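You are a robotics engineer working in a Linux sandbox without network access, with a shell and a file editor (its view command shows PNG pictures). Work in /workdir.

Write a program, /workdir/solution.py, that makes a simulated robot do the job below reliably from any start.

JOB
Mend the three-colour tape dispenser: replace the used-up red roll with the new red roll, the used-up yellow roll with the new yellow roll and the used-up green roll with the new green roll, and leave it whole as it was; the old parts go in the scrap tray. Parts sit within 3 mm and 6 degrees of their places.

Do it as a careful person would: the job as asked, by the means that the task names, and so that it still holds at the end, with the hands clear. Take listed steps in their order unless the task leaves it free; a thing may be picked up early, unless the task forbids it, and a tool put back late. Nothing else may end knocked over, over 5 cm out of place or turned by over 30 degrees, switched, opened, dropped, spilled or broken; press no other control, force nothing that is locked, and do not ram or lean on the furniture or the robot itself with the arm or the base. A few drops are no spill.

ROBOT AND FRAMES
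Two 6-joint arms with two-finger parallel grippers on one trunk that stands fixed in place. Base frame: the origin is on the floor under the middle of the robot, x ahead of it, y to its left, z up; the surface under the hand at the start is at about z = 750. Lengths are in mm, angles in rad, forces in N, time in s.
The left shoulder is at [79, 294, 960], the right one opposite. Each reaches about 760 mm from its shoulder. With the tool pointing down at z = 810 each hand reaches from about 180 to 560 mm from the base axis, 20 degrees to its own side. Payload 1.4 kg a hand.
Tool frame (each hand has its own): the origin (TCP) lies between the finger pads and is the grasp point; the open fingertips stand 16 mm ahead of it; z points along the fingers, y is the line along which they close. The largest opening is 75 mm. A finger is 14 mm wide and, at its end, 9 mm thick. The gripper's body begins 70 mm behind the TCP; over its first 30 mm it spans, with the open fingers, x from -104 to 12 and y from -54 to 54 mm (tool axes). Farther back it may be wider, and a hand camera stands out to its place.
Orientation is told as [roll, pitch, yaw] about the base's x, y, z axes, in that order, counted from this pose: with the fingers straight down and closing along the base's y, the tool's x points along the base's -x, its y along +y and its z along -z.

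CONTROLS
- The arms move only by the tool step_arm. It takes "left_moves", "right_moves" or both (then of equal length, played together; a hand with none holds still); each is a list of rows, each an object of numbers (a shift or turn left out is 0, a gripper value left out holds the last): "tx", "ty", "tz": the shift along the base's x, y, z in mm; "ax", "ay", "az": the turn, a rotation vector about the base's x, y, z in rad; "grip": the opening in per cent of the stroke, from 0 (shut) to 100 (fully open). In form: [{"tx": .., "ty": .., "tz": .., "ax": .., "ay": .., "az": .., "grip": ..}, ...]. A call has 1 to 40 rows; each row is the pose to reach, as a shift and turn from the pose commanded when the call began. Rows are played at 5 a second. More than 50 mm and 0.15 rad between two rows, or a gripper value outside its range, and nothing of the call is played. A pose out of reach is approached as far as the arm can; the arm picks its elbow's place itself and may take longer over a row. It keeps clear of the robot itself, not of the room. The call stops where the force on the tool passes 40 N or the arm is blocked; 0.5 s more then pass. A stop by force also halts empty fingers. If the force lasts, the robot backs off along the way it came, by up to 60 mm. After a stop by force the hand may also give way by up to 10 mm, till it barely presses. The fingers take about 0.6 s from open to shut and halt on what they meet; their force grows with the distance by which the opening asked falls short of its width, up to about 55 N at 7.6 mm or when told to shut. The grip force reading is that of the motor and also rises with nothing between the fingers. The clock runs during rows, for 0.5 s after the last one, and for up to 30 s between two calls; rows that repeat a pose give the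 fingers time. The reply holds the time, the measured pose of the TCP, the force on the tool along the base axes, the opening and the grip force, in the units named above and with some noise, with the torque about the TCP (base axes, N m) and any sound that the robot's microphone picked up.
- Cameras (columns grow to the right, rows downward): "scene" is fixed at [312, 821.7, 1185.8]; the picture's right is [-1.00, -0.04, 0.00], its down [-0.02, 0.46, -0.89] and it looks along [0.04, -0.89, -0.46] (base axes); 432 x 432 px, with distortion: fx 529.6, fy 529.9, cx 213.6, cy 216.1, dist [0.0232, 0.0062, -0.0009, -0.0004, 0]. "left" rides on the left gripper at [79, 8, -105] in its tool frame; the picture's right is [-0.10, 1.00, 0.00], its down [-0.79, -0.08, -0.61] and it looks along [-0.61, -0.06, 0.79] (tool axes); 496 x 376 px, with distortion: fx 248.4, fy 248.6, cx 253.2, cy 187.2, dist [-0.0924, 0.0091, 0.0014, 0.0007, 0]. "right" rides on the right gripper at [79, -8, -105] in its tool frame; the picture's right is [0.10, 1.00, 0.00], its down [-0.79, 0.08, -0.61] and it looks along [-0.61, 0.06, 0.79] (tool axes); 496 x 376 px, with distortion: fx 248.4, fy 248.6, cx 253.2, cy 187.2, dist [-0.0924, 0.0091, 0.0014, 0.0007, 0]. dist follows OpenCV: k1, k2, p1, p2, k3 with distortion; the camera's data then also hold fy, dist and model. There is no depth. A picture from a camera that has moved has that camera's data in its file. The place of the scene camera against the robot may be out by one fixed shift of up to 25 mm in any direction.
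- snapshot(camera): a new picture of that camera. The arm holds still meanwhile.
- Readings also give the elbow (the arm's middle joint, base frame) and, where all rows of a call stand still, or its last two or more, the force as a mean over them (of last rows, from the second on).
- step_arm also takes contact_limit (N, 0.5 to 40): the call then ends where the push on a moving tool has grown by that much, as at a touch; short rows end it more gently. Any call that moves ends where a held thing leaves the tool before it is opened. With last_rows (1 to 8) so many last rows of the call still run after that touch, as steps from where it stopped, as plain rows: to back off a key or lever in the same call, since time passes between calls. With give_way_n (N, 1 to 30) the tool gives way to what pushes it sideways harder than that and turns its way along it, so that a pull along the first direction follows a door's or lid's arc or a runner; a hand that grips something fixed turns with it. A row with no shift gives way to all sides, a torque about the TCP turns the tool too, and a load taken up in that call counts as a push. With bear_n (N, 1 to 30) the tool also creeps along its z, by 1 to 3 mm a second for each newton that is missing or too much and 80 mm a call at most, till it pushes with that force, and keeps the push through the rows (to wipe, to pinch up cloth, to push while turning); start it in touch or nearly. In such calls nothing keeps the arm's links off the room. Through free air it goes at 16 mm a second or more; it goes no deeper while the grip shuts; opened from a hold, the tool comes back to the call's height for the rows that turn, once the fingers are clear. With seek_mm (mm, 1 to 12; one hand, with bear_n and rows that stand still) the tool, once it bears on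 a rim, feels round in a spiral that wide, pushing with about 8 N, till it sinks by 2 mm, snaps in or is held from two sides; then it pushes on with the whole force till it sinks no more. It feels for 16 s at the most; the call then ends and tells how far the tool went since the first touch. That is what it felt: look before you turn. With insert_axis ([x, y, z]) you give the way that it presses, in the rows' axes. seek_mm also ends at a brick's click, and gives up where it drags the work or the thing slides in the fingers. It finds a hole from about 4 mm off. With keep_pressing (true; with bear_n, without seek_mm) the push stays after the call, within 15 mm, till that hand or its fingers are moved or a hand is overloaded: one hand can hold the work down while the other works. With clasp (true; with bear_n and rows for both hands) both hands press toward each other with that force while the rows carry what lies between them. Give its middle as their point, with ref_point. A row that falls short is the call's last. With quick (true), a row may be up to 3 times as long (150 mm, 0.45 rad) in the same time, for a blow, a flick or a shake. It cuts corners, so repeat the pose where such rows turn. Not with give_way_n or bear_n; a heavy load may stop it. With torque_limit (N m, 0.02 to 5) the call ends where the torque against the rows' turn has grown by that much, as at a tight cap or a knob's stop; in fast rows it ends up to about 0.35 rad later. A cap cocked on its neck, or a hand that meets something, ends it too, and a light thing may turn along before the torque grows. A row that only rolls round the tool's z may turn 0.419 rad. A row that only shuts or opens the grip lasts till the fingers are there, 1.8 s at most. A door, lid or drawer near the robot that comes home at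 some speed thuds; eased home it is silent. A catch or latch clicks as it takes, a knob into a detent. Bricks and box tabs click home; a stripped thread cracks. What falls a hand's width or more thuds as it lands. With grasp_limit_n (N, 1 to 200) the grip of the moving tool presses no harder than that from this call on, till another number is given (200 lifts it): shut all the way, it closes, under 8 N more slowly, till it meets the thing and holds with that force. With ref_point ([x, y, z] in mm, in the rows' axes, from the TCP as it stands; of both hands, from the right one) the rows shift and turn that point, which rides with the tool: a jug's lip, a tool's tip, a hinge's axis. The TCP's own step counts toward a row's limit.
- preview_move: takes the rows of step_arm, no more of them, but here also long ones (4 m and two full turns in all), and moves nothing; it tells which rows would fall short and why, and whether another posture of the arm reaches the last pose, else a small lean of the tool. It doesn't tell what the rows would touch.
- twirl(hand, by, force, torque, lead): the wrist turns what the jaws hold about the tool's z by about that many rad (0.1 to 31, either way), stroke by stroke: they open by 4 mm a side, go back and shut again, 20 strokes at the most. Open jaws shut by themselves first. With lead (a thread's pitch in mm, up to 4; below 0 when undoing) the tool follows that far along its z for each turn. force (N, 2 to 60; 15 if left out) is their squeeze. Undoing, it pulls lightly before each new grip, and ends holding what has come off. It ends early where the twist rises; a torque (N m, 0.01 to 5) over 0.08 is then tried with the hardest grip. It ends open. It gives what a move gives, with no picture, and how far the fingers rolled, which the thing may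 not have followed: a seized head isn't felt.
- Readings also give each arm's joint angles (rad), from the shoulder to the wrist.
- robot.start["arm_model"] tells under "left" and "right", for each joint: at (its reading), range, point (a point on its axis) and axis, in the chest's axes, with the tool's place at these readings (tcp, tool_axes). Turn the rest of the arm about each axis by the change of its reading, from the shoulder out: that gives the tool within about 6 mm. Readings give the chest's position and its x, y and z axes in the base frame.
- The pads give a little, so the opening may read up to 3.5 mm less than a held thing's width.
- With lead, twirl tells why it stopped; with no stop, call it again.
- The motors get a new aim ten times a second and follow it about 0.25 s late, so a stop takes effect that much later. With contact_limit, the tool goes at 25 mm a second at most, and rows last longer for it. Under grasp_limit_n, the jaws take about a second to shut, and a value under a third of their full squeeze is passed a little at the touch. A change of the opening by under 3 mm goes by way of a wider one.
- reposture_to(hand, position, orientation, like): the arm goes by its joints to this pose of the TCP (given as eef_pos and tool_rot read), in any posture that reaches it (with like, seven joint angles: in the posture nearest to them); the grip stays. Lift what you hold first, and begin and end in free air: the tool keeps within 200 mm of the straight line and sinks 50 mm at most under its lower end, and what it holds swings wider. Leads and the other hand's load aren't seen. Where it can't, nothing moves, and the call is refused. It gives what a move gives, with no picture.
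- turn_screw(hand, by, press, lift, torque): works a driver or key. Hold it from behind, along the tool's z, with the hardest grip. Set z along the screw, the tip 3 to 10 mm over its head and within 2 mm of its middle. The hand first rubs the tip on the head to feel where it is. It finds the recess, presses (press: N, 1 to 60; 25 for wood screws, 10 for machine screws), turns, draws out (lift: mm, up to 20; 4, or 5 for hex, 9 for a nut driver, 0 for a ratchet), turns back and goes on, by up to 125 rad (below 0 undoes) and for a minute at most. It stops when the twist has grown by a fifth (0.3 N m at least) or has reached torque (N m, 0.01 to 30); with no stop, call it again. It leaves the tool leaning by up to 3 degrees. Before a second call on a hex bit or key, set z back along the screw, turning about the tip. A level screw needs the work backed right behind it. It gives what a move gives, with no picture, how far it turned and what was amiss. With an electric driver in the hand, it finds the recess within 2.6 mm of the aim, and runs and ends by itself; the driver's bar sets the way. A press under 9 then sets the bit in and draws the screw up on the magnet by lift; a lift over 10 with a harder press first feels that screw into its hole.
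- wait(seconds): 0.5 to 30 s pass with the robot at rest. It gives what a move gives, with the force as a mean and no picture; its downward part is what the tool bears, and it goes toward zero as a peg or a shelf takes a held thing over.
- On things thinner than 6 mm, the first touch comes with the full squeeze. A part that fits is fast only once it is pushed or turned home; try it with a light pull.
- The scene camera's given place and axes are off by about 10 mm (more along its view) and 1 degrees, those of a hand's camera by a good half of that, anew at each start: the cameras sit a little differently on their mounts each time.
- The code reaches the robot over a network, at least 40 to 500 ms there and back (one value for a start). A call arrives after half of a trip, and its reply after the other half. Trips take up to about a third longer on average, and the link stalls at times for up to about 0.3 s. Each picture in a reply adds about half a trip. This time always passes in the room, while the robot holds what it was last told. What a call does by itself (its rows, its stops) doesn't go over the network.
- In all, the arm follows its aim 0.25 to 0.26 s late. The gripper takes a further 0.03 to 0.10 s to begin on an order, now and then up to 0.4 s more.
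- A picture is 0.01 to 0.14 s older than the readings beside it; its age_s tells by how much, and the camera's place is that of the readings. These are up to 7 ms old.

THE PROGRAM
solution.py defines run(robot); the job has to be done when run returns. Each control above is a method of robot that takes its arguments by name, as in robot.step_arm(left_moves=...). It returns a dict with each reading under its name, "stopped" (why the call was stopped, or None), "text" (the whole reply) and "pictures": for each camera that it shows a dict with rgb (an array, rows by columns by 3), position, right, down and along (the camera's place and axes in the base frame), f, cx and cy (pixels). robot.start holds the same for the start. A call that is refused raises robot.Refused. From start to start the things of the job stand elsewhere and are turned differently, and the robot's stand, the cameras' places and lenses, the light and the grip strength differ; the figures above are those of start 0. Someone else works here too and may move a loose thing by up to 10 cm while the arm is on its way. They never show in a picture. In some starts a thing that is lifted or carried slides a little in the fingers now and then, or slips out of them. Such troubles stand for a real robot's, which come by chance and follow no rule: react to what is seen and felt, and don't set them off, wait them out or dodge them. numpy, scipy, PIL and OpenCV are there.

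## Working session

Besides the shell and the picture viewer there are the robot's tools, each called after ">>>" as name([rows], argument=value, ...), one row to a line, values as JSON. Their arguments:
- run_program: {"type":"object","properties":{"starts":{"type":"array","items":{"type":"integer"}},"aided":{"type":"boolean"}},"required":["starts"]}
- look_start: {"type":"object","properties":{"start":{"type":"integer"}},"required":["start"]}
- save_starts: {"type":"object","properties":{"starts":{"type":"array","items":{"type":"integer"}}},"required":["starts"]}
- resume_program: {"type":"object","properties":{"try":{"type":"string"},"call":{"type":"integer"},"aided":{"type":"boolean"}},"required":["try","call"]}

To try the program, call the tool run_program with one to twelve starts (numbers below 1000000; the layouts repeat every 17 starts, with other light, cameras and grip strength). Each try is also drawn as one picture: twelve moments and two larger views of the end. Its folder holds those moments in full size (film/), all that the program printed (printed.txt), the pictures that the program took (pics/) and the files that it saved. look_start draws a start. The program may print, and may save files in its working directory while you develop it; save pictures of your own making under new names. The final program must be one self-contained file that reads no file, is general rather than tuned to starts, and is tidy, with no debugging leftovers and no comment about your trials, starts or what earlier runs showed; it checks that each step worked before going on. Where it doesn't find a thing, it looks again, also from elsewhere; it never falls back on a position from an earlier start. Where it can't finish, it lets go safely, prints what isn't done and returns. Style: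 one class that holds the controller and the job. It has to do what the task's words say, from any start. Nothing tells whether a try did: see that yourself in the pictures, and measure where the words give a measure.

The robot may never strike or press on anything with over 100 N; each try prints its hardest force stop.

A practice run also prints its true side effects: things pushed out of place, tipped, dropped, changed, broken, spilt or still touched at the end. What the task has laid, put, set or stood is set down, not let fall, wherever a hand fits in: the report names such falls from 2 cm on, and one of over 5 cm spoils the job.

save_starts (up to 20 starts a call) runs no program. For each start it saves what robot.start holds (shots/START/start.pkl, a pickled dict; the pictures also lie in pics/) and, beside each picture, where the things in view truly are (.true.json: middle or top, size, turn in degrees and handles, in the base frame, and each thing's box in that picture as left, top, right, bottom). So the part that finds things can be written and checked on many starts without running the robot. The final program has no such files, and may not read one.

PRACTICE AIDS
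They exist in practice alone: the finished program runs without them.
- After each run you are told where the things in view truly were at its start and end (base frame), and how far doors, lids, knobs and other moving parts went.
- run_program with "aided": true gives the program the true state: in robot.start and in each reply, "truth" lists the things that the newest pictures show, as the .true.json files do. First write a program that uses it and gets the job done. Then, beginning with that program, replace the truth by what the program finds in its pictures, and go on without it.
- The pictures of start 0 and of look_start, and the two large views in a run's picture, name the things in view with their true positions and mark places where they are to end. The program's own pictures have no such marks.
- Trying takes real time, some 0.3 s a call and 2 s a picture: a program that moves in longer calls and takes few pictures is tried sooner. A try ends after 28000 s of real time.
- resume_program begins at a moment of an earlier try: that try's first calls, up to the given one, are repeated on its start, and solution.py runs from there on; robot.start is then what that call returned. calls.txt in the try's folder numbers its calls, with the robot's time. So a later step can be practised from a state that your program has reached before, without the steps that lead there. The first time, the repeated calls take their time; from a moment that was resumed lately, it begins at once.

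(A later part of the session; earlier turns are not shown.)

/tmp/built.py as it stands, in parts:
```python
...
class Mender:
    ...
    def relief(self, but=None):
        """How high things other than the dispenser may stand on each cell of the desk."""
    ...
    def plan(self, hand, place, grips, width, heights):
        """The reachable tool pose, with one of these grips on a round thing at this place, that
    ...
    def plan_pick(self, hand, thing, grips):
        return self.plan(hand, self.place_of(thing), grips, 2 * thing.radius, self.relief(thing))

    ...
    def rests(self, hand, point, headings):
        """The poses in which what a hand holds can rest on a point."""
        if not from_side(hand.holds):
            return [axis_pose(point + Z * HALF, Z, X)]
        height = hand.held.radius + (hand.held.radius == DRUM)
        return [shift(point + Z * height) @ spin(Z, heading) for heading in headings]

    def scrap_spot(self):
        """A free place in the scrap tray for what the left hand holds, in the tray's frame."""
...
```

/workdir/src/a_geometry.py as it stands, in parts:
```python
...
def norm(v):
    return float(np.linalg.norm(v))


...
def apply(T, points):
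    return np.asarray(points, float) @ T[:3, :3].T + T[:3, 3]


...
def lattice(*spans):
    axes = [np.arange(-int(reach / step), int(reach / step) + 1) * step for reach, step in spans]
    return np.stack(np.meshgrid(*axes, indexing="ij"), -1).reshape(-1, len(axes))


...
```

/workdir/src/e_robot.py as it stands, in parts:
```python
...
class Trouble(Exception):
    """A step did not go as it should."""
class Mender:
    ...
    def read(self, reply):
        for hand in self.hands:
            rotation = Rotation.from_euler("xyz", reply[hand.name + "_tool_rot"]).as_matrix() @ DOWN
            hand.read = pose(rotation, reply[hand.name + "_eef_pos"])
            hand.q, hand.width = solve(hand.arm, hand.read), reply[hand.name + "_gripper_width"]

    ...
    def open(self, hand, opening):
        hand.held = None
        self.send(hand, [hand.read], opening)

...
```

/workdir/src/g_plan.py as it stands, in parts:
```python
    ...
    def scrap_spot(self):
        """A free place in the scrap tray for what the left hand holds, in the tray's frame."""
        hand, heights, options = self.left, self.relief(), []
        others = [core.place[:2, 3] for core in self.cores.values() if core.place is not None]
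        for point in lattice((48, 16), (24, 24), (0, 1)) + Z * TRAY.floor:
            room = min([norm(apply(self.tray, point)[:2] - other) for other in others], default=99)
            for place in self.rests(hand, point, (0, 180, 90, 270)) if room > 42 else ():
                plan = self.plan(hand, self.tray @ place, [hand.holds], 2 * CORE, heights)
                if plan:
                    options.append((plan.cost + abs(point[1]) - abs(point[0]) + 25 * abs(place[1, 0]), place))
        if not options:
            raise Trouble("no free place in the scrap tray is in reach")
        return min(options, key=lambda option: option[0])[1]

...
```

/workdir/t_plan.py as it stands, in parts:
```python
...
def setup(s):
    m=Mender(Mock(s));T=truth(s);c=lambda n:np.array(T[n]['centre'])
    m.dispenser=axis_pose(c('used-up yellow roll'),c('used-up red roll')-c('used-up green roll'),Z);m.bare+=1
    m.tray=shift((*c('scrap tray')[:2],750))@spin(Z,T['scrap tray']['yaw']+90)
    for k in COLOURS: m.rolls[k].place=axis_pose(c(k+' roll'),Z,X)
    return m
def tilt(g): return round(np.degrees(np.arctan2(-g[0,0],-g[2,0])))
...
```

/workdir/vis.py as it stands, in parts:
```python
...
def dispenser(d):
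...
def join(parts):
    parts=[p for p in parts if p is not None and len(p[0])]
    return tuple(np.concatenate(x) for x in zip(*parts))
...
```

```bash
cd /workdir; cat src/h_job.py
```

```text
    # ---------------------------------------------------------------------------- handling

    def sight(self, hand, thing):
        """Look at a resting thing, and note where it is now."""
        view, expected = self.look(hand), self.place_of(thing)
        if self.bays[thing.colour] is thing:
            return self.need_dispenser(view)
        upright = expected[2, 0] > 0.99
        if upright:
            expected = axis_pose(expected[:3, 3], Z, expected[:3, 2])
        found = self.measure(view, model_of(thing), expected, 16, 0.03 if upright else 0.15)
        found = found if found.score > 0.62 and found.count > 30 else self.spot(view, thing)
        if not found:
            thing.place, thing.hint = None, expected[:3, 3]
            raise Trouble(f"the {thing.name} is not where it was")
        thing.place = axis_pose(found.place[:3, 3], found.place[:3, 0], expected[:3, 2])

    def need_dispenser(self, view):
        if not view.dispenser:
            self.recover()
            if not any(other.dispenser for other in self.look_around(self.dispenser[:3, 3])):
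                raise Trouble("the dispenser is nowhere to be seen")
            raise Trouble("the dispenser was not where it had been")

    def over(self, hand, thing, planner, opening=None):
        """Go above a resting thing and look at it; gives the plan, fitted to what was seen."""
        self.park(hand.other)
        for _ in range(3):
            before, plan = self.place_of(thing), planner()
            if not plan:
                raise Trouble(f"the {thing.name} is out of the {hand.name} hand's reach")
            self.travel(hand, shift(Z * 48) @ plan.T, opening)
            self.sight(hand, thing)
            change = self.place_of(thing) @ inverse(before)
            if norm(apply(change, before[:3, 3]) - before[:3, 3]) < 18 and norm(turn_of(change)) < 0.2:
                plan.T = change @ plan.T
                return plan
        raise Trouble(f"the {thing.name} does not stay in its place")

    def pick(self, hand, thing, grips):
        width = 2 * thing.radius
        plan = self.over(hand, thing, lambda: self.plan_pick(hand, thing, grips), width + SPARE)
        self.approach(hand, plan.T, (26, 14, 6, 0))
        if not self.settle(hand, plan.T, 1.2, 3):
            raise Trouble(f"something keeps the {hand.name} hand from the {thing.name}")
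        if not self.shut(hand, thing.force, width):
            raise Trouble(f"the {hand.name} hand closed to {hand.width} mm at the {thing.name}")
        self.take(hand, thing, self.place_of(thing))
        if thing.spindle and not from_side(hand.holds):
            thing.spindle = 0
        self.withdraw(hand)
        self.look(hand)

    def above(self, hand, place):
        """Carry a thing to above a place and look; gives the place as the hand will have it."""
        self.park(hand.other)
        plan = self.plan(hand, place, [hand.holds], hand.width, self.relief())
        if not plan:
            raise Trouble(f"a place is out of the {hand.name} hand's reach")
        self.travel(hand, shift(Z * 55) @ plan.T)
        return plan.T @ plan.grip, self.look(hand)

    def put_down(self, hand, place):
        thing = hand.held
        self.approach(hand, place @ inverse(hand.holds), (26, 14, 6, 1))
        if thing.spindle is not None and not from_side(hand.holds):
            self.settle(hand, shift(Z * 1.5) @ place @ inverse(hand.holds), 3, 2)
            thing.spindle, thing.fast = STANDS_OUT, False
        self.open(hand, hand.width + SPARE)
        thing.place = place
        self.withdraw(hand)

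    def set_aside(self, hand):
        self.put_down(hand, self.above(hand, self.free_spot(hand))[0])

    def meet(self, holder, plan, opening):
        """Bring the free hand to what the other holds; gives that thing's place."""
        taker, thing = holder.other, holder.held
        if max(apart(plan.place, self.tool(holder) @ holder.holds)) > 0.01:
            self.park(taker)
            self.travel(holder, plan.place @ inverse(holder.holds))
            self.look(holder)
        place = self.tool(holder) @ holder.holds
        way = (place @ plan.T)[:3, :3] @ BACK
        self.travel(taker, shift(way * 80) @ place @ plan.T, opening)
        for gaps, slack in (((), 16), ((45, 26), 5)):
            self.approach(taker, place @ plan.T, gaps, way)
            found = self.measure(self.look(taker), model_of(thing), place, slack, 0.04)
            if found.score < 0.5:
                raise Trouble(f"the {taker.name} hand does not see the {thing.name}")
            place = found.place
        self.approach(taker, place @ plan.T, (19, 12, 6, 0), way)
        self.settle(taker, place @ plan.T, 1.5, 2)
        return place

    def back_off(self, hand):
        self.withdraw(hand, self.tool(hand)[:3, :3] @ BACK, 80)

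    def hand_over(self, giver, grips):
        """Pass a thing to the other hand, if that can take it with one of these grips."""
        taker, thing = giver.other, giver.held
        width = girth(thing, grips[0])
        plan = not taker.held and self.meeting(giver, grips, width)
        if not plan:
            return False
        place = self.meet(giver, plan, width + SPARE)
        if not self.shut(taker, thing.force, width):
            raise Trouble(f"the {taker.name} hand closed to {taker.width} mm at the {thing.name}")
        self.take(taker, thing, place)
        self.open(giver, giver.width + 10)
        self.back_off(giver)
        self.look(taker)
        return True

    def obtain(self, thing, hand, grips, suits):
        """Get a thing into a hand with a grip that suits, by way of the other hand or the desk if need be."""
        other, grips = hand.other, [grip for grip in grips if suits(grip)]
        if not grips:
            raise Trouble(f"no grip on the {thing.name} will do")
        for _ in range(7):
            if hand.held is thing and suits(hand.holds):
                return
            if other.held is thing and not hand.held:
                if not self.hand_over(other, grips):
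                    self.set_aside(other)
                continue
            taker, choice = (hand, None) if hand.held else self.taker_for(thing, hand, grips)
            if not taker.held:
                self.pick(taker, thing, choice)
            elif not ((taker.held is thing or taker.held.radius == DRUM and not from_side(taker.holds))
                      and self.hand_over(taker, self.counter_grips(taker.held, taker.holds))):
                self.set_aside(taker)
        raise Trouble(f"the {hand.name} hand does not get a good grip on the {thing.name}")

    def counter_grips(self, thing, grip):
        return self.end_grips(thing) if from_side(grip) else self.side_grips(thing)

    def taker_for(self, thing, hand, grips):
        """Which hand should pick a thing up, and how, if it is wanted in this hand with these grips."""
        if self.place_of(thing) is None:
            self.search(thing)
        every = self.side_grips(thing) + self.end_grips(thing)
        for taker, choice in ((hand, grips), (hand.other, self.counter_grips(thing, grips[0])),
                              (hand, every), (hand.other, every)):
            if self.plan_pick(taker, thing, choice):
                return taker, choice
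        thing.hint, thing.place = self.place_of(thing)[:3, 3], None
        raise Trouble(f"the {thing.name} lies where neither hand can take it")

    # ---------------------------------------------------------------------------- the job

    def ready_roll(self, roll):
        """Make sure that a new roll stands where the right hand can work on it."""
        held = any(hand.held is roll for hand in self.hands)
        if roll.place is None and not held:
            self.search(roll)
        if held or roll.place[2, 0] < 0.98 or not self.plan_thread(roll, COLLAR_GRIPS):
            by_left = self.left.held is roll or not held and self.plan_pick(self.left, roll, TOP_GRIPS)
            hand = self.left if by_left else self.right
            self.obtain(roll, hand, TOP_GRIPS, lambda grip: not from_side(grip))
            self.set_aside(hand)

    def draw_spindle(self, colour):
        """The left hand lifts the used-up roll out of its bay; the right draws the spindle from it."""
        core, spindle, roll = self.cores[colour], self.spindles[colour], self.rolls[colour]
        self.ready_roll(roll)
        self.obtain(core, self.left, SIDE_GRIPS, from_side)
        plans = sorted(filter(None, (self.plan_thread(roll, [grip]) for grip in COLLAR_GRIPS)), key=lambda p: p.cost)
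        hand, plan = self.right, self.meeting(self.left, [p.grip for p in plans if p.cost < plans[0].cost + 40], 2 * COLLAR)
        if not plan:
            self.set_aside(self.left)
            raise Trouble(f"the fingers do not fit round the collar of the {spindle.name}")
        place = self.meet(self.left, plan, 2 * COLLAR + 12)
        for back in (2, 4, 6, None):
            if self.shut(hand, core.force, 2 * COLLAR):
                break
            if back is None or hand.width < 2 * COLLAR:
                raise Trouble(f"the right hand closed to {hand.width} mm at the {spindle.name}")
            self.open(hand, 2 * COLLAR + 10)
            self.settle(hand, place @ shift(X * back) @ plan.T, 0.8)
        self.shut(hand, spindle.force, 2 * COLLAR)
        self.take(hand, spindle, place)
        start = self.tool(hand)
        for distance in (24, 60):
            self.line(hand, shift(place[:3, 0] * distance) @ start, 4)
        core.spindle = None
        self.look(self.left)

    def scrap(self, colour):
        """Lay the used-up roll in the scrap tray, and see that it is there."""
        hand, core = self.left, self.cores[colour]
        if self.tray is None:
            self.find_tray()
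        if self.left.held is not core and self.right.held is not core and core.place is None:
            self.search(core)
        if not self.in_tray(core):
            self.obtain(core, hand, SIDE_GRIPS + TOP_GRIPS, lambda grip: True)
            place, view = self.above(hand, self.tray @ self.scrap_spot())
            found, before = self.measure(view, tray_model, self.tray, 20, 0.03), self.tray
            if found.score < 0.6:
                found = self.spot_tray(view)
                self.tray = found and found.place
                raise Trouble("the scrap tray is not where it was")
            self.tray = axis_pose(found.place[:3, 3], found.place[:3, 0] * (1, 1, 0), Z)
            self.tray[2, 3] = (self.tray[2, 3] + TABLE) / 2
            self.put_down(hand, self.tray @ inverse(before) @ place)
            self.sight(hand, core)
        core.done = self.in_tray(core)

    def in_tray(self, thing):
        if thing.place is None:
            return False
        local = apply(inverse(self.tray), thing.place[:3, 3])
        return (np.abs(local[:2]) < TRAY.half - 8).all() and local[2] < 35

    def thread(self, colour):
        """Put the spindle into the new roll, nose first, till its pin stands on the desk."""
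        hand, spindle, roll = self.right, self.spindles[colour], self.rolls[colour]
        self.ready_roll(roll)
        self.obtain(spindle, hand, COLLAR_GRIPS, lambda grip: self.plan_thread(roll, [grip]))
        plan = self.over(hand, roll, lambda: self.plan_thread(roll, [hand.holds]))
        attitude = (plan.T @ plan.grip)[:3, :3]

        def aim():
            return pose(attitude, roll.place[:3, 3] + Z * STANDS_OUT) @ inverse(hand.holds)
        self.approach(hand, aim(), (38, 29))
        self.sight(hand, roll)
        self.approach(hand, aim(), (25, 22, 19, 16, 12, 6, 1))
        if not self.settle(hand, shift(Z) @ aim(), 3, 2):
            raise Trouble(f"the {spindle.name} does not go into the new roll")
        self.open(hand, 2 * COLLAR + SPARE)
        roll.spindle = STANDS_OUT
        self.withdraw(hand, distance=30)

    def push_home(self, roll):
        """The right fingertips push on the collar till the spindle snaps into the roll."""
        plan = self.meeting(self.left, PUSH_GRIPS, 0)
        if not plan:
            raise Trouble(f"the spindle in the {roll.name} is out of reach")
        plan.T, self.sounds = shift(X * (roll.spindle + 2)) @ plan.T, ""
        place = self.meet(self.left, plan, 11)
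        for depth in range(8, 45 + int(roll.spindle), 7):
            if "snap" not in self.sounds:
                self.line(self.right, place @ shift(X * -depth) @ plan.T, 4)
        roll.spindle, roll.fast = 0, True
        self.back_off(self.right)
        self.look(self.left)

    def seat(self, colour):
        """Lower the new roll with its spindle into the bay, and see that it sits there."""
        hand, roll = self.left, self.rolls[colour]
        self.obtain(roll, hand, SIDE_GRIPS, lambda grip: self.plan_seat(roll, [grip]))
        if not roll.fast:
            return self.push_home(roll)
        before = self.bay(colour)
        place, view = self.above(hand, before)
        self.need_dispenser(view)
        if apart(before, self.bay(colour))[0] > 15:
            raise Trouble("the dispenser is not where it was")

        def aim(along):
            return self.bay(colour) @ shift(X * along) @ inverse(before) @ place @ inverse(hand.holds)
        self.approach(hand, aim(-2.5), (46, 38))
        self.look(hand)
        # The collar passes the wall with room to spare, then slides down on it to let the nose in.
        self.approach(hand, aim(-2.5), (33, 29, 24))
        self.approach(hand, aim(1.5), (20, 15, 8, 0))
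        if not any(self.settle(hand, aim(along), 1.2, 2) for along in (0.5, -2, 3)):
            raise Trouble(f"the {roll.name} does not go into its bay")
        self.open(hand, 2 * ROLL + 12)
        self.bays[colour] = roll
        self.withdraw(hand)
        self.inspect(roll, self.look(hand))

    def inspect(self, roll, view):
        """See whether a new roll sits in its bay within 3 mm and 6 degrees."""
        bay = self.bay(roll.colour)
        found = self.measure(view, model_of(roll), bay, 10, 0.1)
        off = apply(inverse(bay), found.place[:3, 3])
        roll.done = found.score > 0.5 and norm(off) < 3 and angle(found.place[:3, 0], bay[:3, 0]) < 6
        if not roll.done:
            self.bays[roll.colour], roll.hint = None, bay[:3, 3]
            roll.place = found.place if found.score > 0.5 else None
            raise Trouble(f"the {roll.name} does not sit in its bay")

    def recover(self):
        """After trouble: feel what the hands still hold, and get them clear."""
        for hand in self.hands:
            with suppress(Trouble):
                self.send(hand, [hand.read] * 3)
        for hand in self.hands:
            if hand.held and hand.width < hand.gripped - 6:
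                hand.held.hint, hand.held = self.tool(hand)[:3, 3], None
        for hand in sorted(self.hands, key=lambda hand: bool(hand.held)):
            core = hand.held and self.cores[hand.held.colour]
            if core and hand.held.radius == DRUM and core.spindle is not None:
                hand.held = None if hand.other.held is core else core
            with suppress(Trouble):
                if not hand.held:
                    self.open(hand, min(hand.width + 12, STROKE))
                if apart(self.tool(hand), self.tool(hand.other))[0] < 70:
                    self.back_off(hand)
                elif self.lowest(hand, self.tool(hand)) < TABLE + 60:
                    self.withdraw(hand)

    def renew(self, colour):
        """Take the steps that one colour still needs, each up to a few times."""
        core, roll, tries = self.cores[colour], self.rolls[colour], Counter()
        while not (core.done and roll.done):
            if core.spindle is not None:
                step = self.draw_spindle
            elif not core.done and tries["scrap"] < TRIES and (self.left.held is core or not self.right.held):
                step = self.scrap
            else:
                step = self.thread if roll.spindle is None else self.seat
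            tries[step.__name__] += 1
            if tries[step.__name__] > TRIES or roll.done and step != self.scrap:
                return
            try:
                step(colour)
            except Trouble as trouble:
                print(trouble)
                self.recover()

    def let_go(self):
        """Set down whatever the hands still hold, and take them away."""
        for hand in self.hands * 2:
            with suppress(Trouble):
                if hand.held:
                    self.set_aside(hand)
                self.park(hand)

    def mend(self):
        try:
            self.survey()
            for colour in COLOURS:
                self.renew(colour)
                self.let_go()
        except Trouble as trouble:
            print(trouble)
            self.recover()
        for thing in [*self.cores.values(), *self.rolls.values()]:
            if not thing.done:
                print(f"Not done: the {thing.name} is not in {'its bay' if thing.radius == ROLL else 'the scrap tray'}.")


def run(robot):
    Mender(robot).mend()
```

```bash
cd /workdir; cat dev.py t_plan.py mock.py L C lk.py
```

```text
# development wrapper: logs, overlays and truth comparison around the real program
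import glob,os,pickle,time,traceback,sys
SRC=''.join(open(f).read() for f in sorted(glob.glob('/workdir/src/[a-z]_*.py')))
open('/tmp/built.py','w').write(SRC)
exec(compile(SRC,'/tmp/built.py','exec'))
np.set_printoptions(precision=1,suppress=True,linewidth=200)
G=Record(log=None,n=0,t=0,truth={},view=None,fits=[],calls=[],step='')
def say(*a):
    if G.log: print(f'[{G.n} t{G.t:.0f}]',*a,file=G.log,flush=True)
def draw(v,fits,s=2):
    im=cv2.resize((np.clip(v.image/200,0,1)**.75*255).astype(np.uint8),None,fx=s,fy=s,interpolation=cv2.INTER_CUBIC)
    for f in fits:
        if not hasattr(f,'pixels'): continue
        for q,g in zip(f.pixels,f.good):
            cv2.circle(im,tuple(((q+.5)*s*16-8).astype(int).tolist()),12,(0,255,255) if g else (255,0,255),-1,cv2.LINE_AA,4)
    return im
VIEWS=[]
_fit=fit
def fit(view,model,guess,slack,play,keep=3):
    f=_fit(view,model,guess,slack,play,keep)
    if not hasattr(view,'fits'): view.fits=[];VIEWS.append(view)
    view.fits.append(f);f.guess=guess
    return f
def flush(keep=0):
    while len(VIEWS)>keep:
        v=VIEWS.pop(0)
        if hasattr(v,'n'): cv2.imwrite(f'dbg/{v.n:03d}_{v.hand.name[0]}.jpg',draw(v,[f for f in v.fits if f.score>.35] or v.fits)[...,::-1],[1,88]);save(G.m,v)
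class Spy:
    def __init__(s,r): s.r=r;s.start=r.start;s.Refused=r.Refused;s.keep(r.start)
    def keep(s,res):
        for t in res.get('truth',[]):
            if 'centre' in t and t['name']!='ribbed spindle': G.truth[t['name']]=t
        sp=[t for t in res.get('truth',[]) if t['name']=='ribbed spindle']
        if 'truth' in res: G.spindles=sp;G.fresh=res['truth']
        G.t=res.get('t',G.t)
    def __getattr__(s,k):
        def call(**kw):
            res=getattr(s.r,k)(**kw);G.n+=1;s.keep(res)
            odd=[l[:200] for l in res['text'].split('\n') if any(w in l for w in('reach','heard','short','left the','slip','meet'))]
            if odd or res.get('stopped'): say('!!',k,res.get('stopped'),odd)
            G.calls.append((k,kw,{a:b for a,b in res.items() if a!='pictures'}))
            return res
        return call
def tru(name):
    t=G.truth.get(name);return None if t is None else np.array(t['centre'])
def desc(T): return f'{T[:3,3]} ax{np.round(T[:3,0]*100).astype(int)}'
class Dev(Mender):
    def view_from(s,hand,picture):
        v=super().view_from(hand,picture);v.n=G.n;v.picture=picture;v.truth=getattr(G,'fresh',None);return v
    def learn(s,view,found):
        b=s.belief.copy();seen=view.camera@found.T
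        stands=pose(turn(Z*b[38]),(*b[36:38],795))
        super().learn(view,found)
        say(f'  learn {view.hand.name} v{view.n} {found.score:.2f}/{found.count} miss',seen[:3,3]-stands[:3,3],np.degrees(turn_of(seen@inverse(stands))),'REJECTED' if (b==s.belief).all() else '')
    def look(s,hand):
        before=hand.holds if hand.held else None
        v=super().look(hand)
        if hand.held:
            f=v.fits[0];raw=hand.camera@f.T
            say(f'  held {hand.held.name} {f.score:.2f}/{f.count}',desc(raw),'was',desc(before),'w',hand.width)
        v.step=G.step;v.held=hand.held and hand.held.name;v.holds=getattr(hand,'holds',None)
        return v
    def measure(s,view,model,guess,slack,play,keep=3):
        f=super().measure(view,model,guess,slack,play,keep)
        if sys._getframe(1).f_code.co_name not in('<listcomp>','best'): say(f'  measure v{getattr(view,"n","")} {f.score:.2f}/{f.count}',desc(f.place),'off',f.place[:3,3]-guess[:3,3],f'{angle(f.place[:3,0],guess[:3,0]):.1f}deg')
        return f
    def settle(s,hand,T,*a,**k):
        n=G.n;ok=super().settle(hand,T,*a,**k);now=s.tool(hand)
        say(f'  settle {hand.name} {G.n-n} calls err',now[:3,3]-T[:3,3],f'{np.degrees(apart(now,T)[1]):.1f}deg',ok);return ok
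    def shut(s,hand,force,width):
        ok=super().shut(hand,force,width);say(f'  shut {hand.name} for {width} w',hand.width,ok,'other moved',s.tool(hand.other)[:3,3]-getattr(s,'p0',s.tool(hand.other)[:3,3]) if G.step in('meet',) else '');return ok
    def meeting(s,holder,grips,width):
        p=super().meeting(holder,grips,width)
        say('  meeting',p and (desc(p.place),f'room {p.room:.1f} grip',desc(inverse(p.T)),'q',solve(holder.arm,p.place@inverse(holder.holds)),solve(holder.other.arm,p.place@p.T)));return p
    def approach(s,hand,T,gaps,way=Z):
        s.p0=s.tool(hand.other)[:3,3]
        super().approach(hand,T,gaps,way)
        if gaps: say(f'  approach {hand.name} to {gaps[-1]} err',s.tool(hand)[:3,3]-T[:3,3]-way*gaps[-1],'q3 %.2f'%hand.q[2])
    def recover(s):
        say('RECOVER',sys.exc_info()[1]);say('  truth',[(t['name'],t['centre'],t.get('tilt')) for t in getattr(G,'fresh',[]) if any(k in t['name'] for k in('red','yellow','green','ribbed')) and 'centre' in t and abs(t['centre'][2]-795)>1]);super().recover();say('  holds',[(h.held and h.held.name,h.width) for h in s.hands])
def save(s,v):
    hand=v.hand
    pickle.dump(dict(picture=v.picture,hand=hand.name,q=v.q,width=v.width,other=v.other,camera=v.camera,mount=hand.camera,solids=v.solids,truth=v.truth,step=getattr(v,'step',''),
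        held=getattr(v,'held',None),holds=getattr(v,'holds',None),fits=[(f.T,f.guess,f.score,f.count) for f in getattr(v,'fits',[])],dispenser=s.dispenser),open(f'dbg/{v.n:03d}_{hand.name[0]}.pkl','wb'))
def traced(name):
    base=getattr(Mender,name)
    def f(s,*a,**k):
        G.step=name;say('==',name,*[getattr(x,'name',x) for x in a if isinstance(x,str) or hasattr(x,'name')])
        try: r=base(s,*a,**k)
        except Trouble as e: raise
        if name=='survey':
            for h in s.hands:
                say('cam',h.name,h.camera[:3,3],'terms',np.degrees(s.belief[h.terms]).round(2).tolist())
            say('dispenser',desc(s.dispenser),tru('used-up yellow roll'),'tray',s.tray is not None and desc(s.tray),tru('scrap tray'))
            for c in COLOURS: say(c,s.rolls[c].place is not None and s.rolls[c].place[:3,3],tru(c+' roll'))
            cv2.imwrite('dbg/bare.png',np.uint8(255-s.relief()[::-1,::-1]*3))
        flush(2);return r
    setattr(Dev,name,f)
for name in STEPS if 'STEPS' in globals() else 'survey hand_over meet scrap draw_spindle thread seat push_home inspect search pick put_down set_aside find_tray'.split():
    if hasattr(Mender,name): traced(name)
def run(robot):
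    os.makedirs('dbg',exist_ok=True);G.log=open('log.txt','w');t0=time.process_time()
    m=Dev(Spy(robot));G.m=m
    try: m.mend()
    except Trouble as e: say('END',e)
    except Exception: say(traceback.format_exc()[-900:])
    say('DONE' if all(t.done for t in m.things[:6]) else 'UNFINISHED');flush();pickle.dump(G.calls,open('calls.pkl','wb'));say('cpu',time.process_time()-t0)
from mock import *
import json,sys
def truth(s):
    T={}
    for f in glob.glob(f'/workdir/shots/{s}/pics/*.true.json'):
        for t in json.load(open(f))['things']: T[t['name']]=t
    return T
def setup(s):
    m=Mender(Mock(s));T=truth(s);c=lambda n:np.array(T[n]['centre'])
    m.dispenser=axis_pose(c('used-up yellow roll'),c('used-up red roll')-c('used-up green roll'),Z);m.bare+=1
    m.tray=shift((*c('scrap tray')[:2],750))@spin(Z,T['scrap tray']['yaw']+90)
    for k in COLOURS: m.rolls[k].place=axis_pose(c(k+' roll'),Z,X)
    return m
def tilt(g): return round(np.degrees(np.arctan2(-g[0,0],-g[2,0])))
def d(p,h): return f'{tilt(p.grip):4}/{np.degrees(np.arcsin(p.T[2,1])):3.0f} r{min(p.room,9):.0f} e{solve(h.arm,p.T)[2]:.1f}' if p else '      ------    '
if __name__=='__main__':
  for s in range(17):
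    m=setup(s);t=time.time();o=f'{s:2}'
    for k in COLOURS:
        p=m.plan_pick(m.left,m.cores[k],SIDE_GRIPS);m.bays[k]=None;o+=' |'+d(p,m.left)+d(m.plan_seat(m.rolls[k],SIDE_GRIPS),m.left)[:11]
        q=m.plan_thread(m.rolls[k],COLLAR_GRIPS);r=m.plan_pick(m.right,m.rolls[k],TOP_GRIPS);o+=d(q,m.right)[:4]+d(q,m.right)[-5:]+d(r,m.right)[:4]
        m.left.held,m.left.holds=m.cores[k],p.grip;sp=m.scrap_spot();m.cores[k].place=m.tray@sp;o+=f' t{sp[0,3]:3.0f},{sp[1,3]:3.0f}'
    print(o,f'{time.time()-t:.0f}s')
# kinematic stand-in: no physics, pictures are those of the start
import dev,pickle,sys,os
from dev import *
class Mock:
    class Refused(Exception): pass
    def __init__(s,n):
        s.start=pickle.load(open(f'/workdir/shots/{n}/start.pkl','rb'));s.now={k:v for k,v in s.start.items() if k!='pictures'};s.m=Mender(s)
        s.T={h.name:h.read for h in s.m.hands};s.q={h.name:h.q for h in s.m.hands};s.rows=0
    def step_arm(s,left_moves=None,right_moves=None,**k):
        for h,rows in zip(s.m.hands,(left_moves,right_moves)):
            if not rows: continue
            T0=P=s.T[h.name];assert len(rows)<=40
            for r in rows:
                T=pose(turn([r['ax'],r['ay'],r['az']])@T0[:3,:3],T0[:3,3]+[r['tx'],r['ty'],r['tz']]);d,a=apart(T,P);assert d<50 and a<.15,(d,a);P=T
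                s.q[h.name]=solve(h.arm,T);m=margin(h.arm,s.q[h.name]);s.rows+=1
                if m<0: print('short',h.name,m,T[:3,3])
                if 'grip' in r: s.now[h.name+'_gripper_width']=r['grip']*.75
            s.T[h.name]=T;q=np.zeros(7);q[h.arm.used]=s.q[h.name]
            s.now.update({h.name+'_eef_pos':T[:3,3],h.name+'_tool_rot':Rotation.from_matrix(T[:3,:3]@DOWN).as_euler('xyz'),h.name+'_joint angles':q})
        return dict(s.now,stopped=None,text='')
    def snapshot(s,camera):
        p=dict(s.start['pictures'][camera])
        if camera!='scene':
            C=s.T[camera]@[h for h in s.m.hands if h.name==camera][0].mount;p.update(position=C[:3,3],right=C[:3,0],down=C[:3,1],along=C[:3,2])
        return dict(pictures={camera:p},text='')
if __name__=='__main__':
    os.makedirs('/tmp/mock',exist_ok=True);os.chdir('/tmp/mock');run(Mock(sys.argv[1]));print(open('log.txt').read()[-2500:])
#!/bin/bash
# show the log of a run: L run[:start] [from] [count]
r=${1%%:*}; s=${1#*:}; [ "$s" = "$1" ] && s='*'
grep -v "  learn\|cam \|0 calls" runs/$(printf %03d $((10#$r)))_start$s/log.txt | tail -n +${2:-1} | head -n ${3:-500} | cut -c1-170
#!/usr/bin/env python3
# calls of a run: C run first last
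import sys,glob,pickle,numpy as np
np.set_printoptions(precision=1,suppress=True,linewidth=200)
c=pickle.load(open(glob.glob(f'/workdir/runs/{int(sys.argv[1].split(":")[0]):03d}_start{(sys.argv[1]+":*").split(":")[1]}/calls.pkl')[0],'rb'))
names=sys.argv[4:]
for i in range(int(sys.argv[2])-1,min(len(c),int(sys.argv[3]))):
    k,kw,r=c[i]
    if 't' not in r:
        print(i+1,k,[(t['name'],t['centre'],t.get('tilt')) for t in r.get('truth',[]) if any(n in t['name'] for n in names) and 'centre' in t]);continue
    mv=[(h,len(kw[h+'_moves']),np.array([kw[h+'_moves'][-1][a] for a in('tx','ty','tz')]),kw[h+'_moves'][0].get('grip')) for h in('left','right') if h+'_moves' in kw]
    print(i+1,f"t{r['t']:.0f}",*[f'{h[0]}{n} {d} g{g if g is None else round(g)}' for h,n,d,g in mv],'|',*[f"{h[0].upper()} {np.array(r[h+'_eef_pos'])} F{np.array(r[h+'_force']).round().astype(int)} w{r[h+'_gripper_width']}" for h in('left','right')],r['stopped'] or '')
# offline helper: load a saved look and try fits on it
import pickle,sys,numpy as np,cv2
import dev
from dev import *
def load(p):
    d=pickle.load(open(p,'rb'));v=make_view(d['picture']);v.camera=d['camera'];v.solids=list(d['solids']);v.d=d;return v
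def show(v,items,out,s=6,box=None,pad=45):
    im=cv2.resize((np.clip(v.image/200,0,1)**.6*255).astype(np.uint8),None,fx=s,fy=s,interpolation=cv2.INTER_CUBIC)
    allp=[]
    for it in items:
        if isinstance(it,tuple):
            p,px,n,c=visible_edges(v,it[0],it[1]);good=[None]*len(px)
        else:
            if not hasattr(it,'pixels'): continue
            px,good=it.pixels,it.good
        allp+=list(px)
        for q,g in zip(px,good):
            cv2.circle(im,tuple(((q+.5)*s*16-8).astype(int).tolist()),24,(255,255,0) if g is None else (0,255,255) if g else (255,0,255),-1,cv2.LINE_AA,4)
    if box is None:
        c=np.mean(allp,0);box=[c[0]-pad,c[1]-pad,c[0]+pad,c[1]+pad]
    x0,y0,x1,y1=[max(0,int(b*s)) for b in box]
    im=im[y0:y1,x0:x1]
    if out: cv2.imwrite(out,im[...,::-1])
    return im
```

View /workdir/start0/pics/000_scene.png

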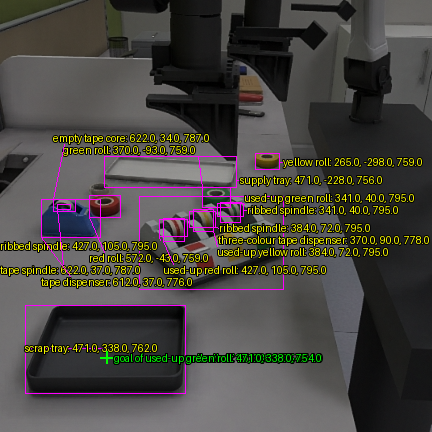

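```bash
cd /workdir; cat > /tmp/lay.py <<'E'
import sys;sys.path.insert(0,'/workdir')
from t_plan import *
for s in range(17):
    m=setup(s)
    print(s,'disp',m.dispenser[:2,3],round(np.degrees(np.arctan2(m.dispenser[1,0],m.dispenser[0,0]))),'tray',m.tray[:2,3],round(np.degrees(np.arctan2(m.tray[1,0],m.tray[0,0]))),'rolls',*[m.rolls[k].place[:2,3].round() for k in COLOURS],'Lsh',m.left.arm.points[0], m.left.arm.range.round(2).tolist() if s==0 else '')
E
python3 /tmp/lay.py
```

```text
0 disp [384.  72.] 37 tray [471. 338.] 4 rolls [572. -43.] [ 265. -298.] [370. -93.] Lsh [ 60.1 300.  919.2] [[-2.58, 3.02], [-1.54, 2.06], [0.03, 3.05], [-1.54, 1.54], [0.03, 3.11], [-2.06, 2.06]]
1 disp [349. -92.] 99 tray [422. 154.] -30 rolls [ 493. -200.] [ 347. -333.] [ 370. -428.] Lsh [ 60.3 299.9 919. ] 
2 disp [362. 128.] 144 tray [486. 330.] -12 rolls [ 395. -140.] [ 318. -145.] [ 354. -259.] Lsh [ 60.2 299.9 919.1] 
3 disp [336.  82.] 87 tray [401. 344.] -5 rolls [336. -65.] [541. 126.] [ 465. -294.] Lsh [ 60.1 300.  918.8] 
4 disp [457.  35.] 97 tray [367. 261.] -18 rolls [ 499. -121.] [ 331. -157.] [ 377. -328.] Lsh [ 59.9 300.1 919.1] 
5 disp [384. 128.] 34 tray [356. 364.] -12 rolls [ 308. -262.] [ 492. -243.] [ 360. -116.] Lsh [ 60.  299.9 919.2] 
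6 disp [344. -54.] 106 tray [355. 173.] 9 rolls [ 186. -455.] [ 328. -231.] [ 429. -230.] Lsh [ 60.2 300.  919.1] 
7 disp [453.  92.] 49 tray [497. 326.] 11 rolls [ 486. -102.] [393. -76.] [ 313. -188.] Lsh [ 60.1 299.9 918.9] 
8 disp [391. -13.] 96 tray [381. 207.] -8 rolls [ 509. -103.] [ 281. -198.] [ 294. -375.] Lsh [ 60.2 300.  919.3] 
9 disp [474.  88.] 96 tray [459. 300.] 31 rolls [ 539. -361.] [ 406. -114.] [ 624. -100.] Lsh [ 60.2 300.  919.1] 
10 disp [ 382. -173.] 81 tray [245. 114.] -22 rolls [222. -45.] [ 189. -434.] [ 439. -454.] Lsh [ 59.8 299.8 919.4] 
11 disp [498.  85.] 96 tray [444. 344.] 37 rolls [ 403. -249.] [625. -92.] [409. -80.] Lsh [ 59.9 299.9 919.1] 
12 disp [314.  35.] 50 tray [415. 280.] -26 rolls [ 232. -138.] [ 416. -126.] [ 324. -271.] Lsh [ 60.3 300.1 919.2] 
13 disp [393. -23.] 52 tray [388. 237.] 5 rolls [ 476. -284.] [ 340. -404.] [ 263. -193.] Lsh [ 60.  300.1 919.1] 
14 disp [482. -24.] 122 tray [411. 190.] -8 rolls [ 418. -298.] [ 486. -375.] [ 505. -274.] Lsh [ 60.1 300.1 919.3] 
15 disp [ 360. -124.] 72 tray [413. 132.] 32 rolls [ 450. -461.] [ 380. -316.] [ 504. -245.] Lsh [ 59.9 300.1 919.1] 
16 disp [348.  42.] 76 tray [300. 262.] 4 rolls [485. -93.] [ 363. -362.] [ 315. -126.] Lsh [ 60.1 300.  919.1] 
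```

```bash
cd /workdir; cat > /tmp/ts.py <<'E'
import sys;sys.path.insert(0,'/workdir')
from t_plan import *
for s in (4,10,16,0):
  m=setup(s)
  p=m.plan_pick(m.left,m.cores['red'],SIDE_GRIPS);m.left.held,m.left.holds=m.cores['red'],p.grip
  print(s,tilt(p.grip));H=m.relief()
  for y in (24,0,-24):
    o=''
    for x in (-56,-28,0,28,56):
      ok=[]
      for h in range(0,360,30):
        place=m.rests(m.left,np.array([x,y,4.]),[h])[0]
        pl=m.plan(m.left,m.tray@place,[m.left.holds],34,H)
        if pl: ok.append(f'{h}:{pl.cost:.0f}')
      o+=f' | {" ".join(ok):34}'
    print(y,o)
E
python3 /tmp/ts.py
```

```text
4 -67
24  | 90:154 120:108 150:24 180:52 210:75 240:90 270:112 300:132 | 90:80 120:21 150:13 180:4 210:4 240:12 270:20 300:61 | 90:66 120:21 150:13 180:4 210:4 240:12 270:21 300:65 | 90:59 120:20 150:12 180:4 210:4 240:12 270:21 300:68 | 90:155 120:110 150:59 180:3 210:45 240:98 270:113 300:176
0  | 90:139 120:104 150:23 180:92 240:93 270:114 300:145 | 90:55 120:20 150:11 180:3 210:5 240:13 270:22 300:94 | 90:49 120:19 150:11 180:3 210:5 240:13 270:22 300:104 | 90:44 120:19 150:11 180:3 210:5 240:14 270:22 300:106 | 90:139 120:110 150:58 180:2 210:53 240:102 270:114 300:209
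-24  | 90:122 120:93 150:17 240:93 270:115 | 90:36 120:19 150:10 180:2 210:15 240:15 270:23 | 90:32 120:18 150:10 180:2 210:6 240:15 270:23 | 90:28 120:18 150:10 180:2 210:6 240:15 270:23 | 90:122 120:107 150:53 180:1 210:54 240:103 270:115
10 -67
24  |                                    | 90:58 120:52 270:152               | 60:64 90:20 120:11 270:94          | 60:62 90:20 120:12 150:34 270:80   | 60:177 90:112 120:99 150:52 240:178 270:198
0  |                                    | 90:66                              | 60:57 90:32 120:21                 | 60:44 90:19 120:11 150:52          | 60:139 90:111 120:84 150:40 240:202 270:336
-24  |                                    |                                    | 60:71 90:47 120:36                 | 60:26 90:18 120:9 150:87           | 60:118 90:110 120:99 150:55       
16 -67
24  | 90:115 240:119 270:132             | 90:23 120:46 240:19 270:48         | 90:23 120:15 210:83 240:19 270:41  | 90:23 120:15 150:12 180:38 210:10 240:19 270:36 | 90:115 120:106 150:54 180:2 210:57 240:109 270:131
0  | 60:142 90:113 240:116 270:152      | 60:81 90:21 120:40 240:21 270:79   | 60:91 90:22 120:13 210:78 240:21 270:63 | 60:95 90:22 120:13 150:5 180:33 210:11 240:20 270:55 | 60:236 90:114 120:101 150:53 180:3 210:59 240:110 270:152
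-24  | 60:122 90:112 240:113              | 60:51 90:20 120:38 240:23          | 60:57 90:20 120:11 210:73 240:22 270:102 | 60:62 90:20 120:12 150:4 180:28 210:13 240:21 270:81 | 60:146 90:112 120:102 150:52 180:4 210:60 240:109 270:199
0 113
24  | 0:1 30:31 60:102 90:115 270:118 300:95 330:14 | 0:1 30:7 60:15 90:23 270:26 300:18 330:11 | 0:1 30:7 60:15 90:23 270:26 300:17 330:9 | 0:1 30:7 60:15 90:23 270:26 300:17 330:11 | 0:1 30:41 60:91 90:115 270:118 300:106 330:57
0  | 0:0 30:18 60:94 90:116 270:117 300:103 330:28 | 0:0 30:8 60:16 90:24 270:25 300:17 330:8 | 0:0 30:8 60:16 90:24 270:25 300:17 330:8 | 0:0 30:8 60:16 90:24 270:25 300:16 330:8 | 0:0 30:55 60:104 90:116 270:117 300:88 330:19
-24  | 0:1 30:49 60:104 90:117 270:116 300:95 330:15 | 0:1 30:9 60:17 90:25 270:24 300:16 330:8 | 0:1 30:8 60:17 90:25 270:24 300:16 330:7 | 0:1 30:9 60:17 90:25 270:24 300:16 330:8 | 0:0 30:22 60:89 90:117 270:116 300:104 330:45
```

```bash
cd /workdir; cat > /tmp/ts.py <<'E'
import sys;sys.path.insert(0,'/workdir')
from t_plan import *
for s in (4,):
  m=setup(s)
  for k in COLOURS:
    p=m.plan_pick(m.left,m.cores[k],SIDE_GRIPS);m.left.held,m.left.holds=m.cores[k],p.grip;m.bays[k]=None
    print(s,k,tilt(p.grip));H=m.relief()
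    for y in (24,0,-24):
      o=''
      for x in (-48,-16,16,48):
        ok=[]
        for h in range(0,360,30):
          place=m.rests(m.left,np.array([x,y,4.]),[h])[0]
          pl=m.plan(m.left,m.tray@place,[m.left.holds],34,H)
          if pl: ok.append(f'{h}:{pl.cost:.0f}')
        o+=f' | {" ".join(ok):34}'
      print(y,o)
    sp=m.scrap_spot();m.cores[k].place=m.tray@sp;print(sp[:3,3])
E
python3 /tmp/ts.py 2>&1 | tail -30
```

```text
4 red -67
24  | 90:112 120:29 150:13 180:22 210:29 240:19 270:46 300:89 | 90:77 120:21 150:13 180:4 210:8 240:12 270:21 300:63 | 90:62 120:20 150:12 180:4 210:4 240:12 270:21 300:67 | 90:121 120:54 150:12 180:3 210:6 240:19 270:26 300:83
0  | 90:108 120:35 150:12 180:50 210:74 240:17 270:37 300:106 | 90:52 120:20 150:11 180:3 210:5 240:13 270:22 300:95 | 90:46 120:19 150:11 180:3 210:5 240:13 270:22 300:105 | 90:105 120:36 150:11 180:2 210:5 240:25 270:28 300:118
-24  | 90:93 120:29 150:13 180:89 240:19 270:30 | 90:34 120:18 150:10 180:2 210:6 240:15 270:23 | 90:30 120:18 150:12 180:2 210:6 240:15 270:23 | 90:64 120:29 150:10 180:2 210:6 240:42 270:50
[48.  0. 21.]
4 yellow -67
24  | 90:112 120:29 150:13 180:22 210:29 240:19 270:46 300:89 | 90:77 120:21 150:13 180:4 210:8 240:12 270:21 300:63 | 90:342 120:45 150:12 180:204 210:372 240:392 270:254 300:68 | 90:142 120:310 150:415 180:408 210:392 240:246 270:28 300:304
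0  | 90:108 120:35 150:12 180:50 210:74 240:17 270:37 300:106 | 90:52 120:20 150:11 180:3 210:5 240:14 270:22 300:97 | 90:455 120:398 150:215 180:6 210:210 240:392 270:420 300:476 | 90:384 120:310 150:363 180:218 210:170 240:312 270:365 300:499
-24  | 90:93 120:29 150:13 180:89 240:19 270:30 | 90:34 120:18 150:10 180:2 210:6 240:15 270:23 | 90:270 120:410 150:390 180:201 210:10 240:65 270:268 | 90:70 120:252 150:386 180:409 210:411 240:320 270:83
[-32.   0.  21.]
4 green -67
24  | 90:396 120:45 150:213 180:398 210:451 240:407 270:278 300:89 | 90:277 120:420 150:420 180:353 210:202 240:16 270:258 300:435 | 90:492 120:119 150:44 180:204 210:372 240:396 270:331 300:77 | 90:142 120:310 150:415 180:408 210:392 240:246 270:28 300:304
0  | 90:612 120:437 150:371 180:137 210:518 240:439 270:452 300:625 | 90:440 120:435 150:256 180:35 210:240 240:419 270:422 300:474 | 90:914 120:569 150:219 180:6 210:214 240:529 270:925 300:642 | 90:384 120:310 150:363 180:218 210:170 240:312 270:365 300:499
-24  | 90:311 120:403 150:428 180:666 240:27 270:250 | 90:264 120:19 150:181 180:339 210:408 240:411 270:240 | 90:345 120:411 150:390 180:201 210:50 240:141 270:457 | 90:70 120:252 150:386 180:409 210:411 240:320 270:83
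Traceback (most recent call last):
  File "/tmp/ts.py", line 18, in <module>
    sp=m.scrap_spot();m.cores[k].place=m.tray@sp;print(sp[:3,3])
  File "/tmp/built.py", line 1132, in scrap_spot
    raise Trouble("no free place in the scrap tray is in reach")
dev.Trouble: no free place in the scrap tray is in reach
```

```bash
cd /workdir; python3 - <<'E'
p='src/g_plan.py';s=open(p).read()
a=s.index('        for point in lattice((48, 16), (24, 24), (0, 1))');b=s.index('        if not options:\n            raise Trouble("no free place in the scrap')
s=s[:a]+'''        for point in lattice((52, 26), (26, 26), (0, 1)) + Z * TRAY.floor:
            room = min([norm(apply(self.tray, point)[:2] - other) for other in others], default=99)
            for place in self.rests(hand, point, range(0, 360, 45)) if room > 36 else ():
                plan = self.plan(hand, self.tray @ place, [hand.holds], 2 * CORE, heights)
                if plan:
                    options.append((plan.cost - min(room, 70) - 0.3 * abs(point[0]), place))
'''+s[b:]
open(p,'w').write(s)
E
python3 t_plan.py
```

```text
 0 | 113/  0 r5 e1.7 113/  0 r5  24 e0.8  24 t 52,  0 | 113/  0 r5 e1.8 113/  0 r5  24 e2.6  24 t-52,  0 | 113/  0 r5 e1.8 113/  0 r5  24 e2.1  24 t  0, 26 8s
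 1 | -67/  0 r3 e1.7 -67/  0 r5  24 e1.8  24 t-52,-26 | -67/  0 r3 e1.4 -67/  0 r5  24 e2.5  24 t 52,  0 | -67/  0 r3 e1.1 -67/  0 r5  24 e2.3  24 t-26, 26 6s
 2 | -67/  0 r3 e2.4 -67/  0 r5  24 e2.1  24 t 52,-26 | -67/  0 r3 e2.2 -67/  0 r5  24 e2.4  24 t-52,  0 | -67/  0 r3 e2.0 -67/  0 r5  24 e2.5  24 t  0, 26 6s
 3 | -67/  0 r3 e2.2 -67/  0 r5  24 e2.2  24 t 52,  0 | -67/  0 r3 e2.1 -67/  0 r5  38 e0.7  38 t-52,-26 | -67/  0 r3 e1.9 -67/  0 r5  24 e2.0  24 t-26, 26 6s
 4 | -67/  0 r3 e1.6 -67/  0 r5  24 e1.6  24 t 52,-26 | -67/  0 r3 e1.4 -67/  0 r5  24 e2.4  24 t-26,-26 | -67/  0 r3 e1.2 -67/  0 r5  24 e2.4  24 t  0, 26 6s
 5 | 113/  0 r5 e1.9 113/  0 r5  24 e2.6  24 t 52,  0 | 113/  0 r5 e2.0 113/  0 r5  24 e1.8  24 t-26, 26 | 113/  0 r5 e2.0 113/  0 r5  24 e2.2  24 t  0,-26 6s
 6 | -67/  0 r3 e1.9 -67/  0 r5  -9 e2.3  -9 t 52,  0 | -67/  0 r3 e1.7 -67/  0 r5  24 e2.5  24 t-26,  0 | -67/  0 r3 e1.3 -67/  0 r5  24 e2.1  24 t 26, 26 7s
 7 | 113/  0 r5 e1.4 113/  0 r5  24 e1.6  24 t 52,  0 | 113/  0 r5 e1.5 113/  0 r5  24 e2.0  24 t-52,  0 | 113/  0 r5 e1.5 113/  0 r5  24 e2.5  24 t  0, 26 6s
 8 | -67/  0 r3 e1.8 -67/  0 r5  24 e1.5  24 t 52,  0 | -67/  0 r3 e1.6 -67/  0 r5  24 e2.6  24 t-26,  0 | -67/  0 r3 e1.3 -67/  0 r5  24 e2.6  24 t-52,-26 6s
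 9 | -67/  0 r3 e1.6 -67/  0 r5  24 e1.6  24 t 52,  0 | -67/  0 r3 e1.5 -67/  0 r5  24 e2.0  24 t-52, 26 | -67/  0 r3 e1.3 -67/  0 r5  31 e0.9  31 t-26,-26 5s
10 | -67/  0 r3 e1.0 -67/  0 r5   9 e2.2  -9 t 26,  0 | -55/  0 r4 e1.0 -61/  5 r5  -9 e2.4  -9 t-26, 26 | -61/ 20 r3 e1.0 -55/ 10 r4  24 e2.0  24 t 52,-26 6s
11 | -67/  0 r3 e1.4 -67/  0 r5  24 e2.3  24 t 52,  0 | -67/  0 r3 e1.3 -67/  0 r5  31 e0.8  31 t-52, 26 | -67/  0 r3 e1.1 -67/  0 r5  24 e2.0  24 t-26,-26 7s
12 | 113/  0 r5 e1.9 113/  0 r5  24 e2.6  -9 t 52,  0 | 113/  0 r5 e1.8 113/  0 r5  24 e2.0  24 t-52,  0 | -67/  0 r3 e1.9 -67/  0 r5  24 e2.6  24 t  0, 26 8s
13 | 113/  0 r5 e1.2 113/  0 r5  24 e1.9  24 t 52,  0 | 113/  0 r5 e1.2 113/  0 r5  24 e2.5  24 t-52,  0 | 113/  0 r5 e1.0 -67/  0 r5  24 e2.6  24 t  0,-26 7s
14 | -67/  0 r3 e1.5 -67/  0 r5  24 e2.2  24 t-52, 26 | -67/  0 r3 e1.1 -67/  0 r5  24 e1.8  24 t 52,  0 | -55/  0 r4 e1.1 -61/  0 r5  24 e1.8  24 t  0, 26 8s
15 | -67/  0 r3 e1.3 -67/  0 r5  24 e1.9  24 t 26, 26 | -67/  0 r3 e1.0 -67/  0 r5  24 e2.4  24 t-26,-26 | -55/  0 r4 e1.1 -61/  0 r5  24 e1.8  24 t-52, 26 7s
16 | -67/  0 r3 e1.9 -67/  0 r5  24 e1.6  24 t 52,  0 | -67/  0 r3 e1.9 -67/  0 r5  24 e2.4  24 t-26,-26 | -67/  0 r3 e1.8 -67/  0 r5  24 e2.4  24 t-26, 26 9s
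```

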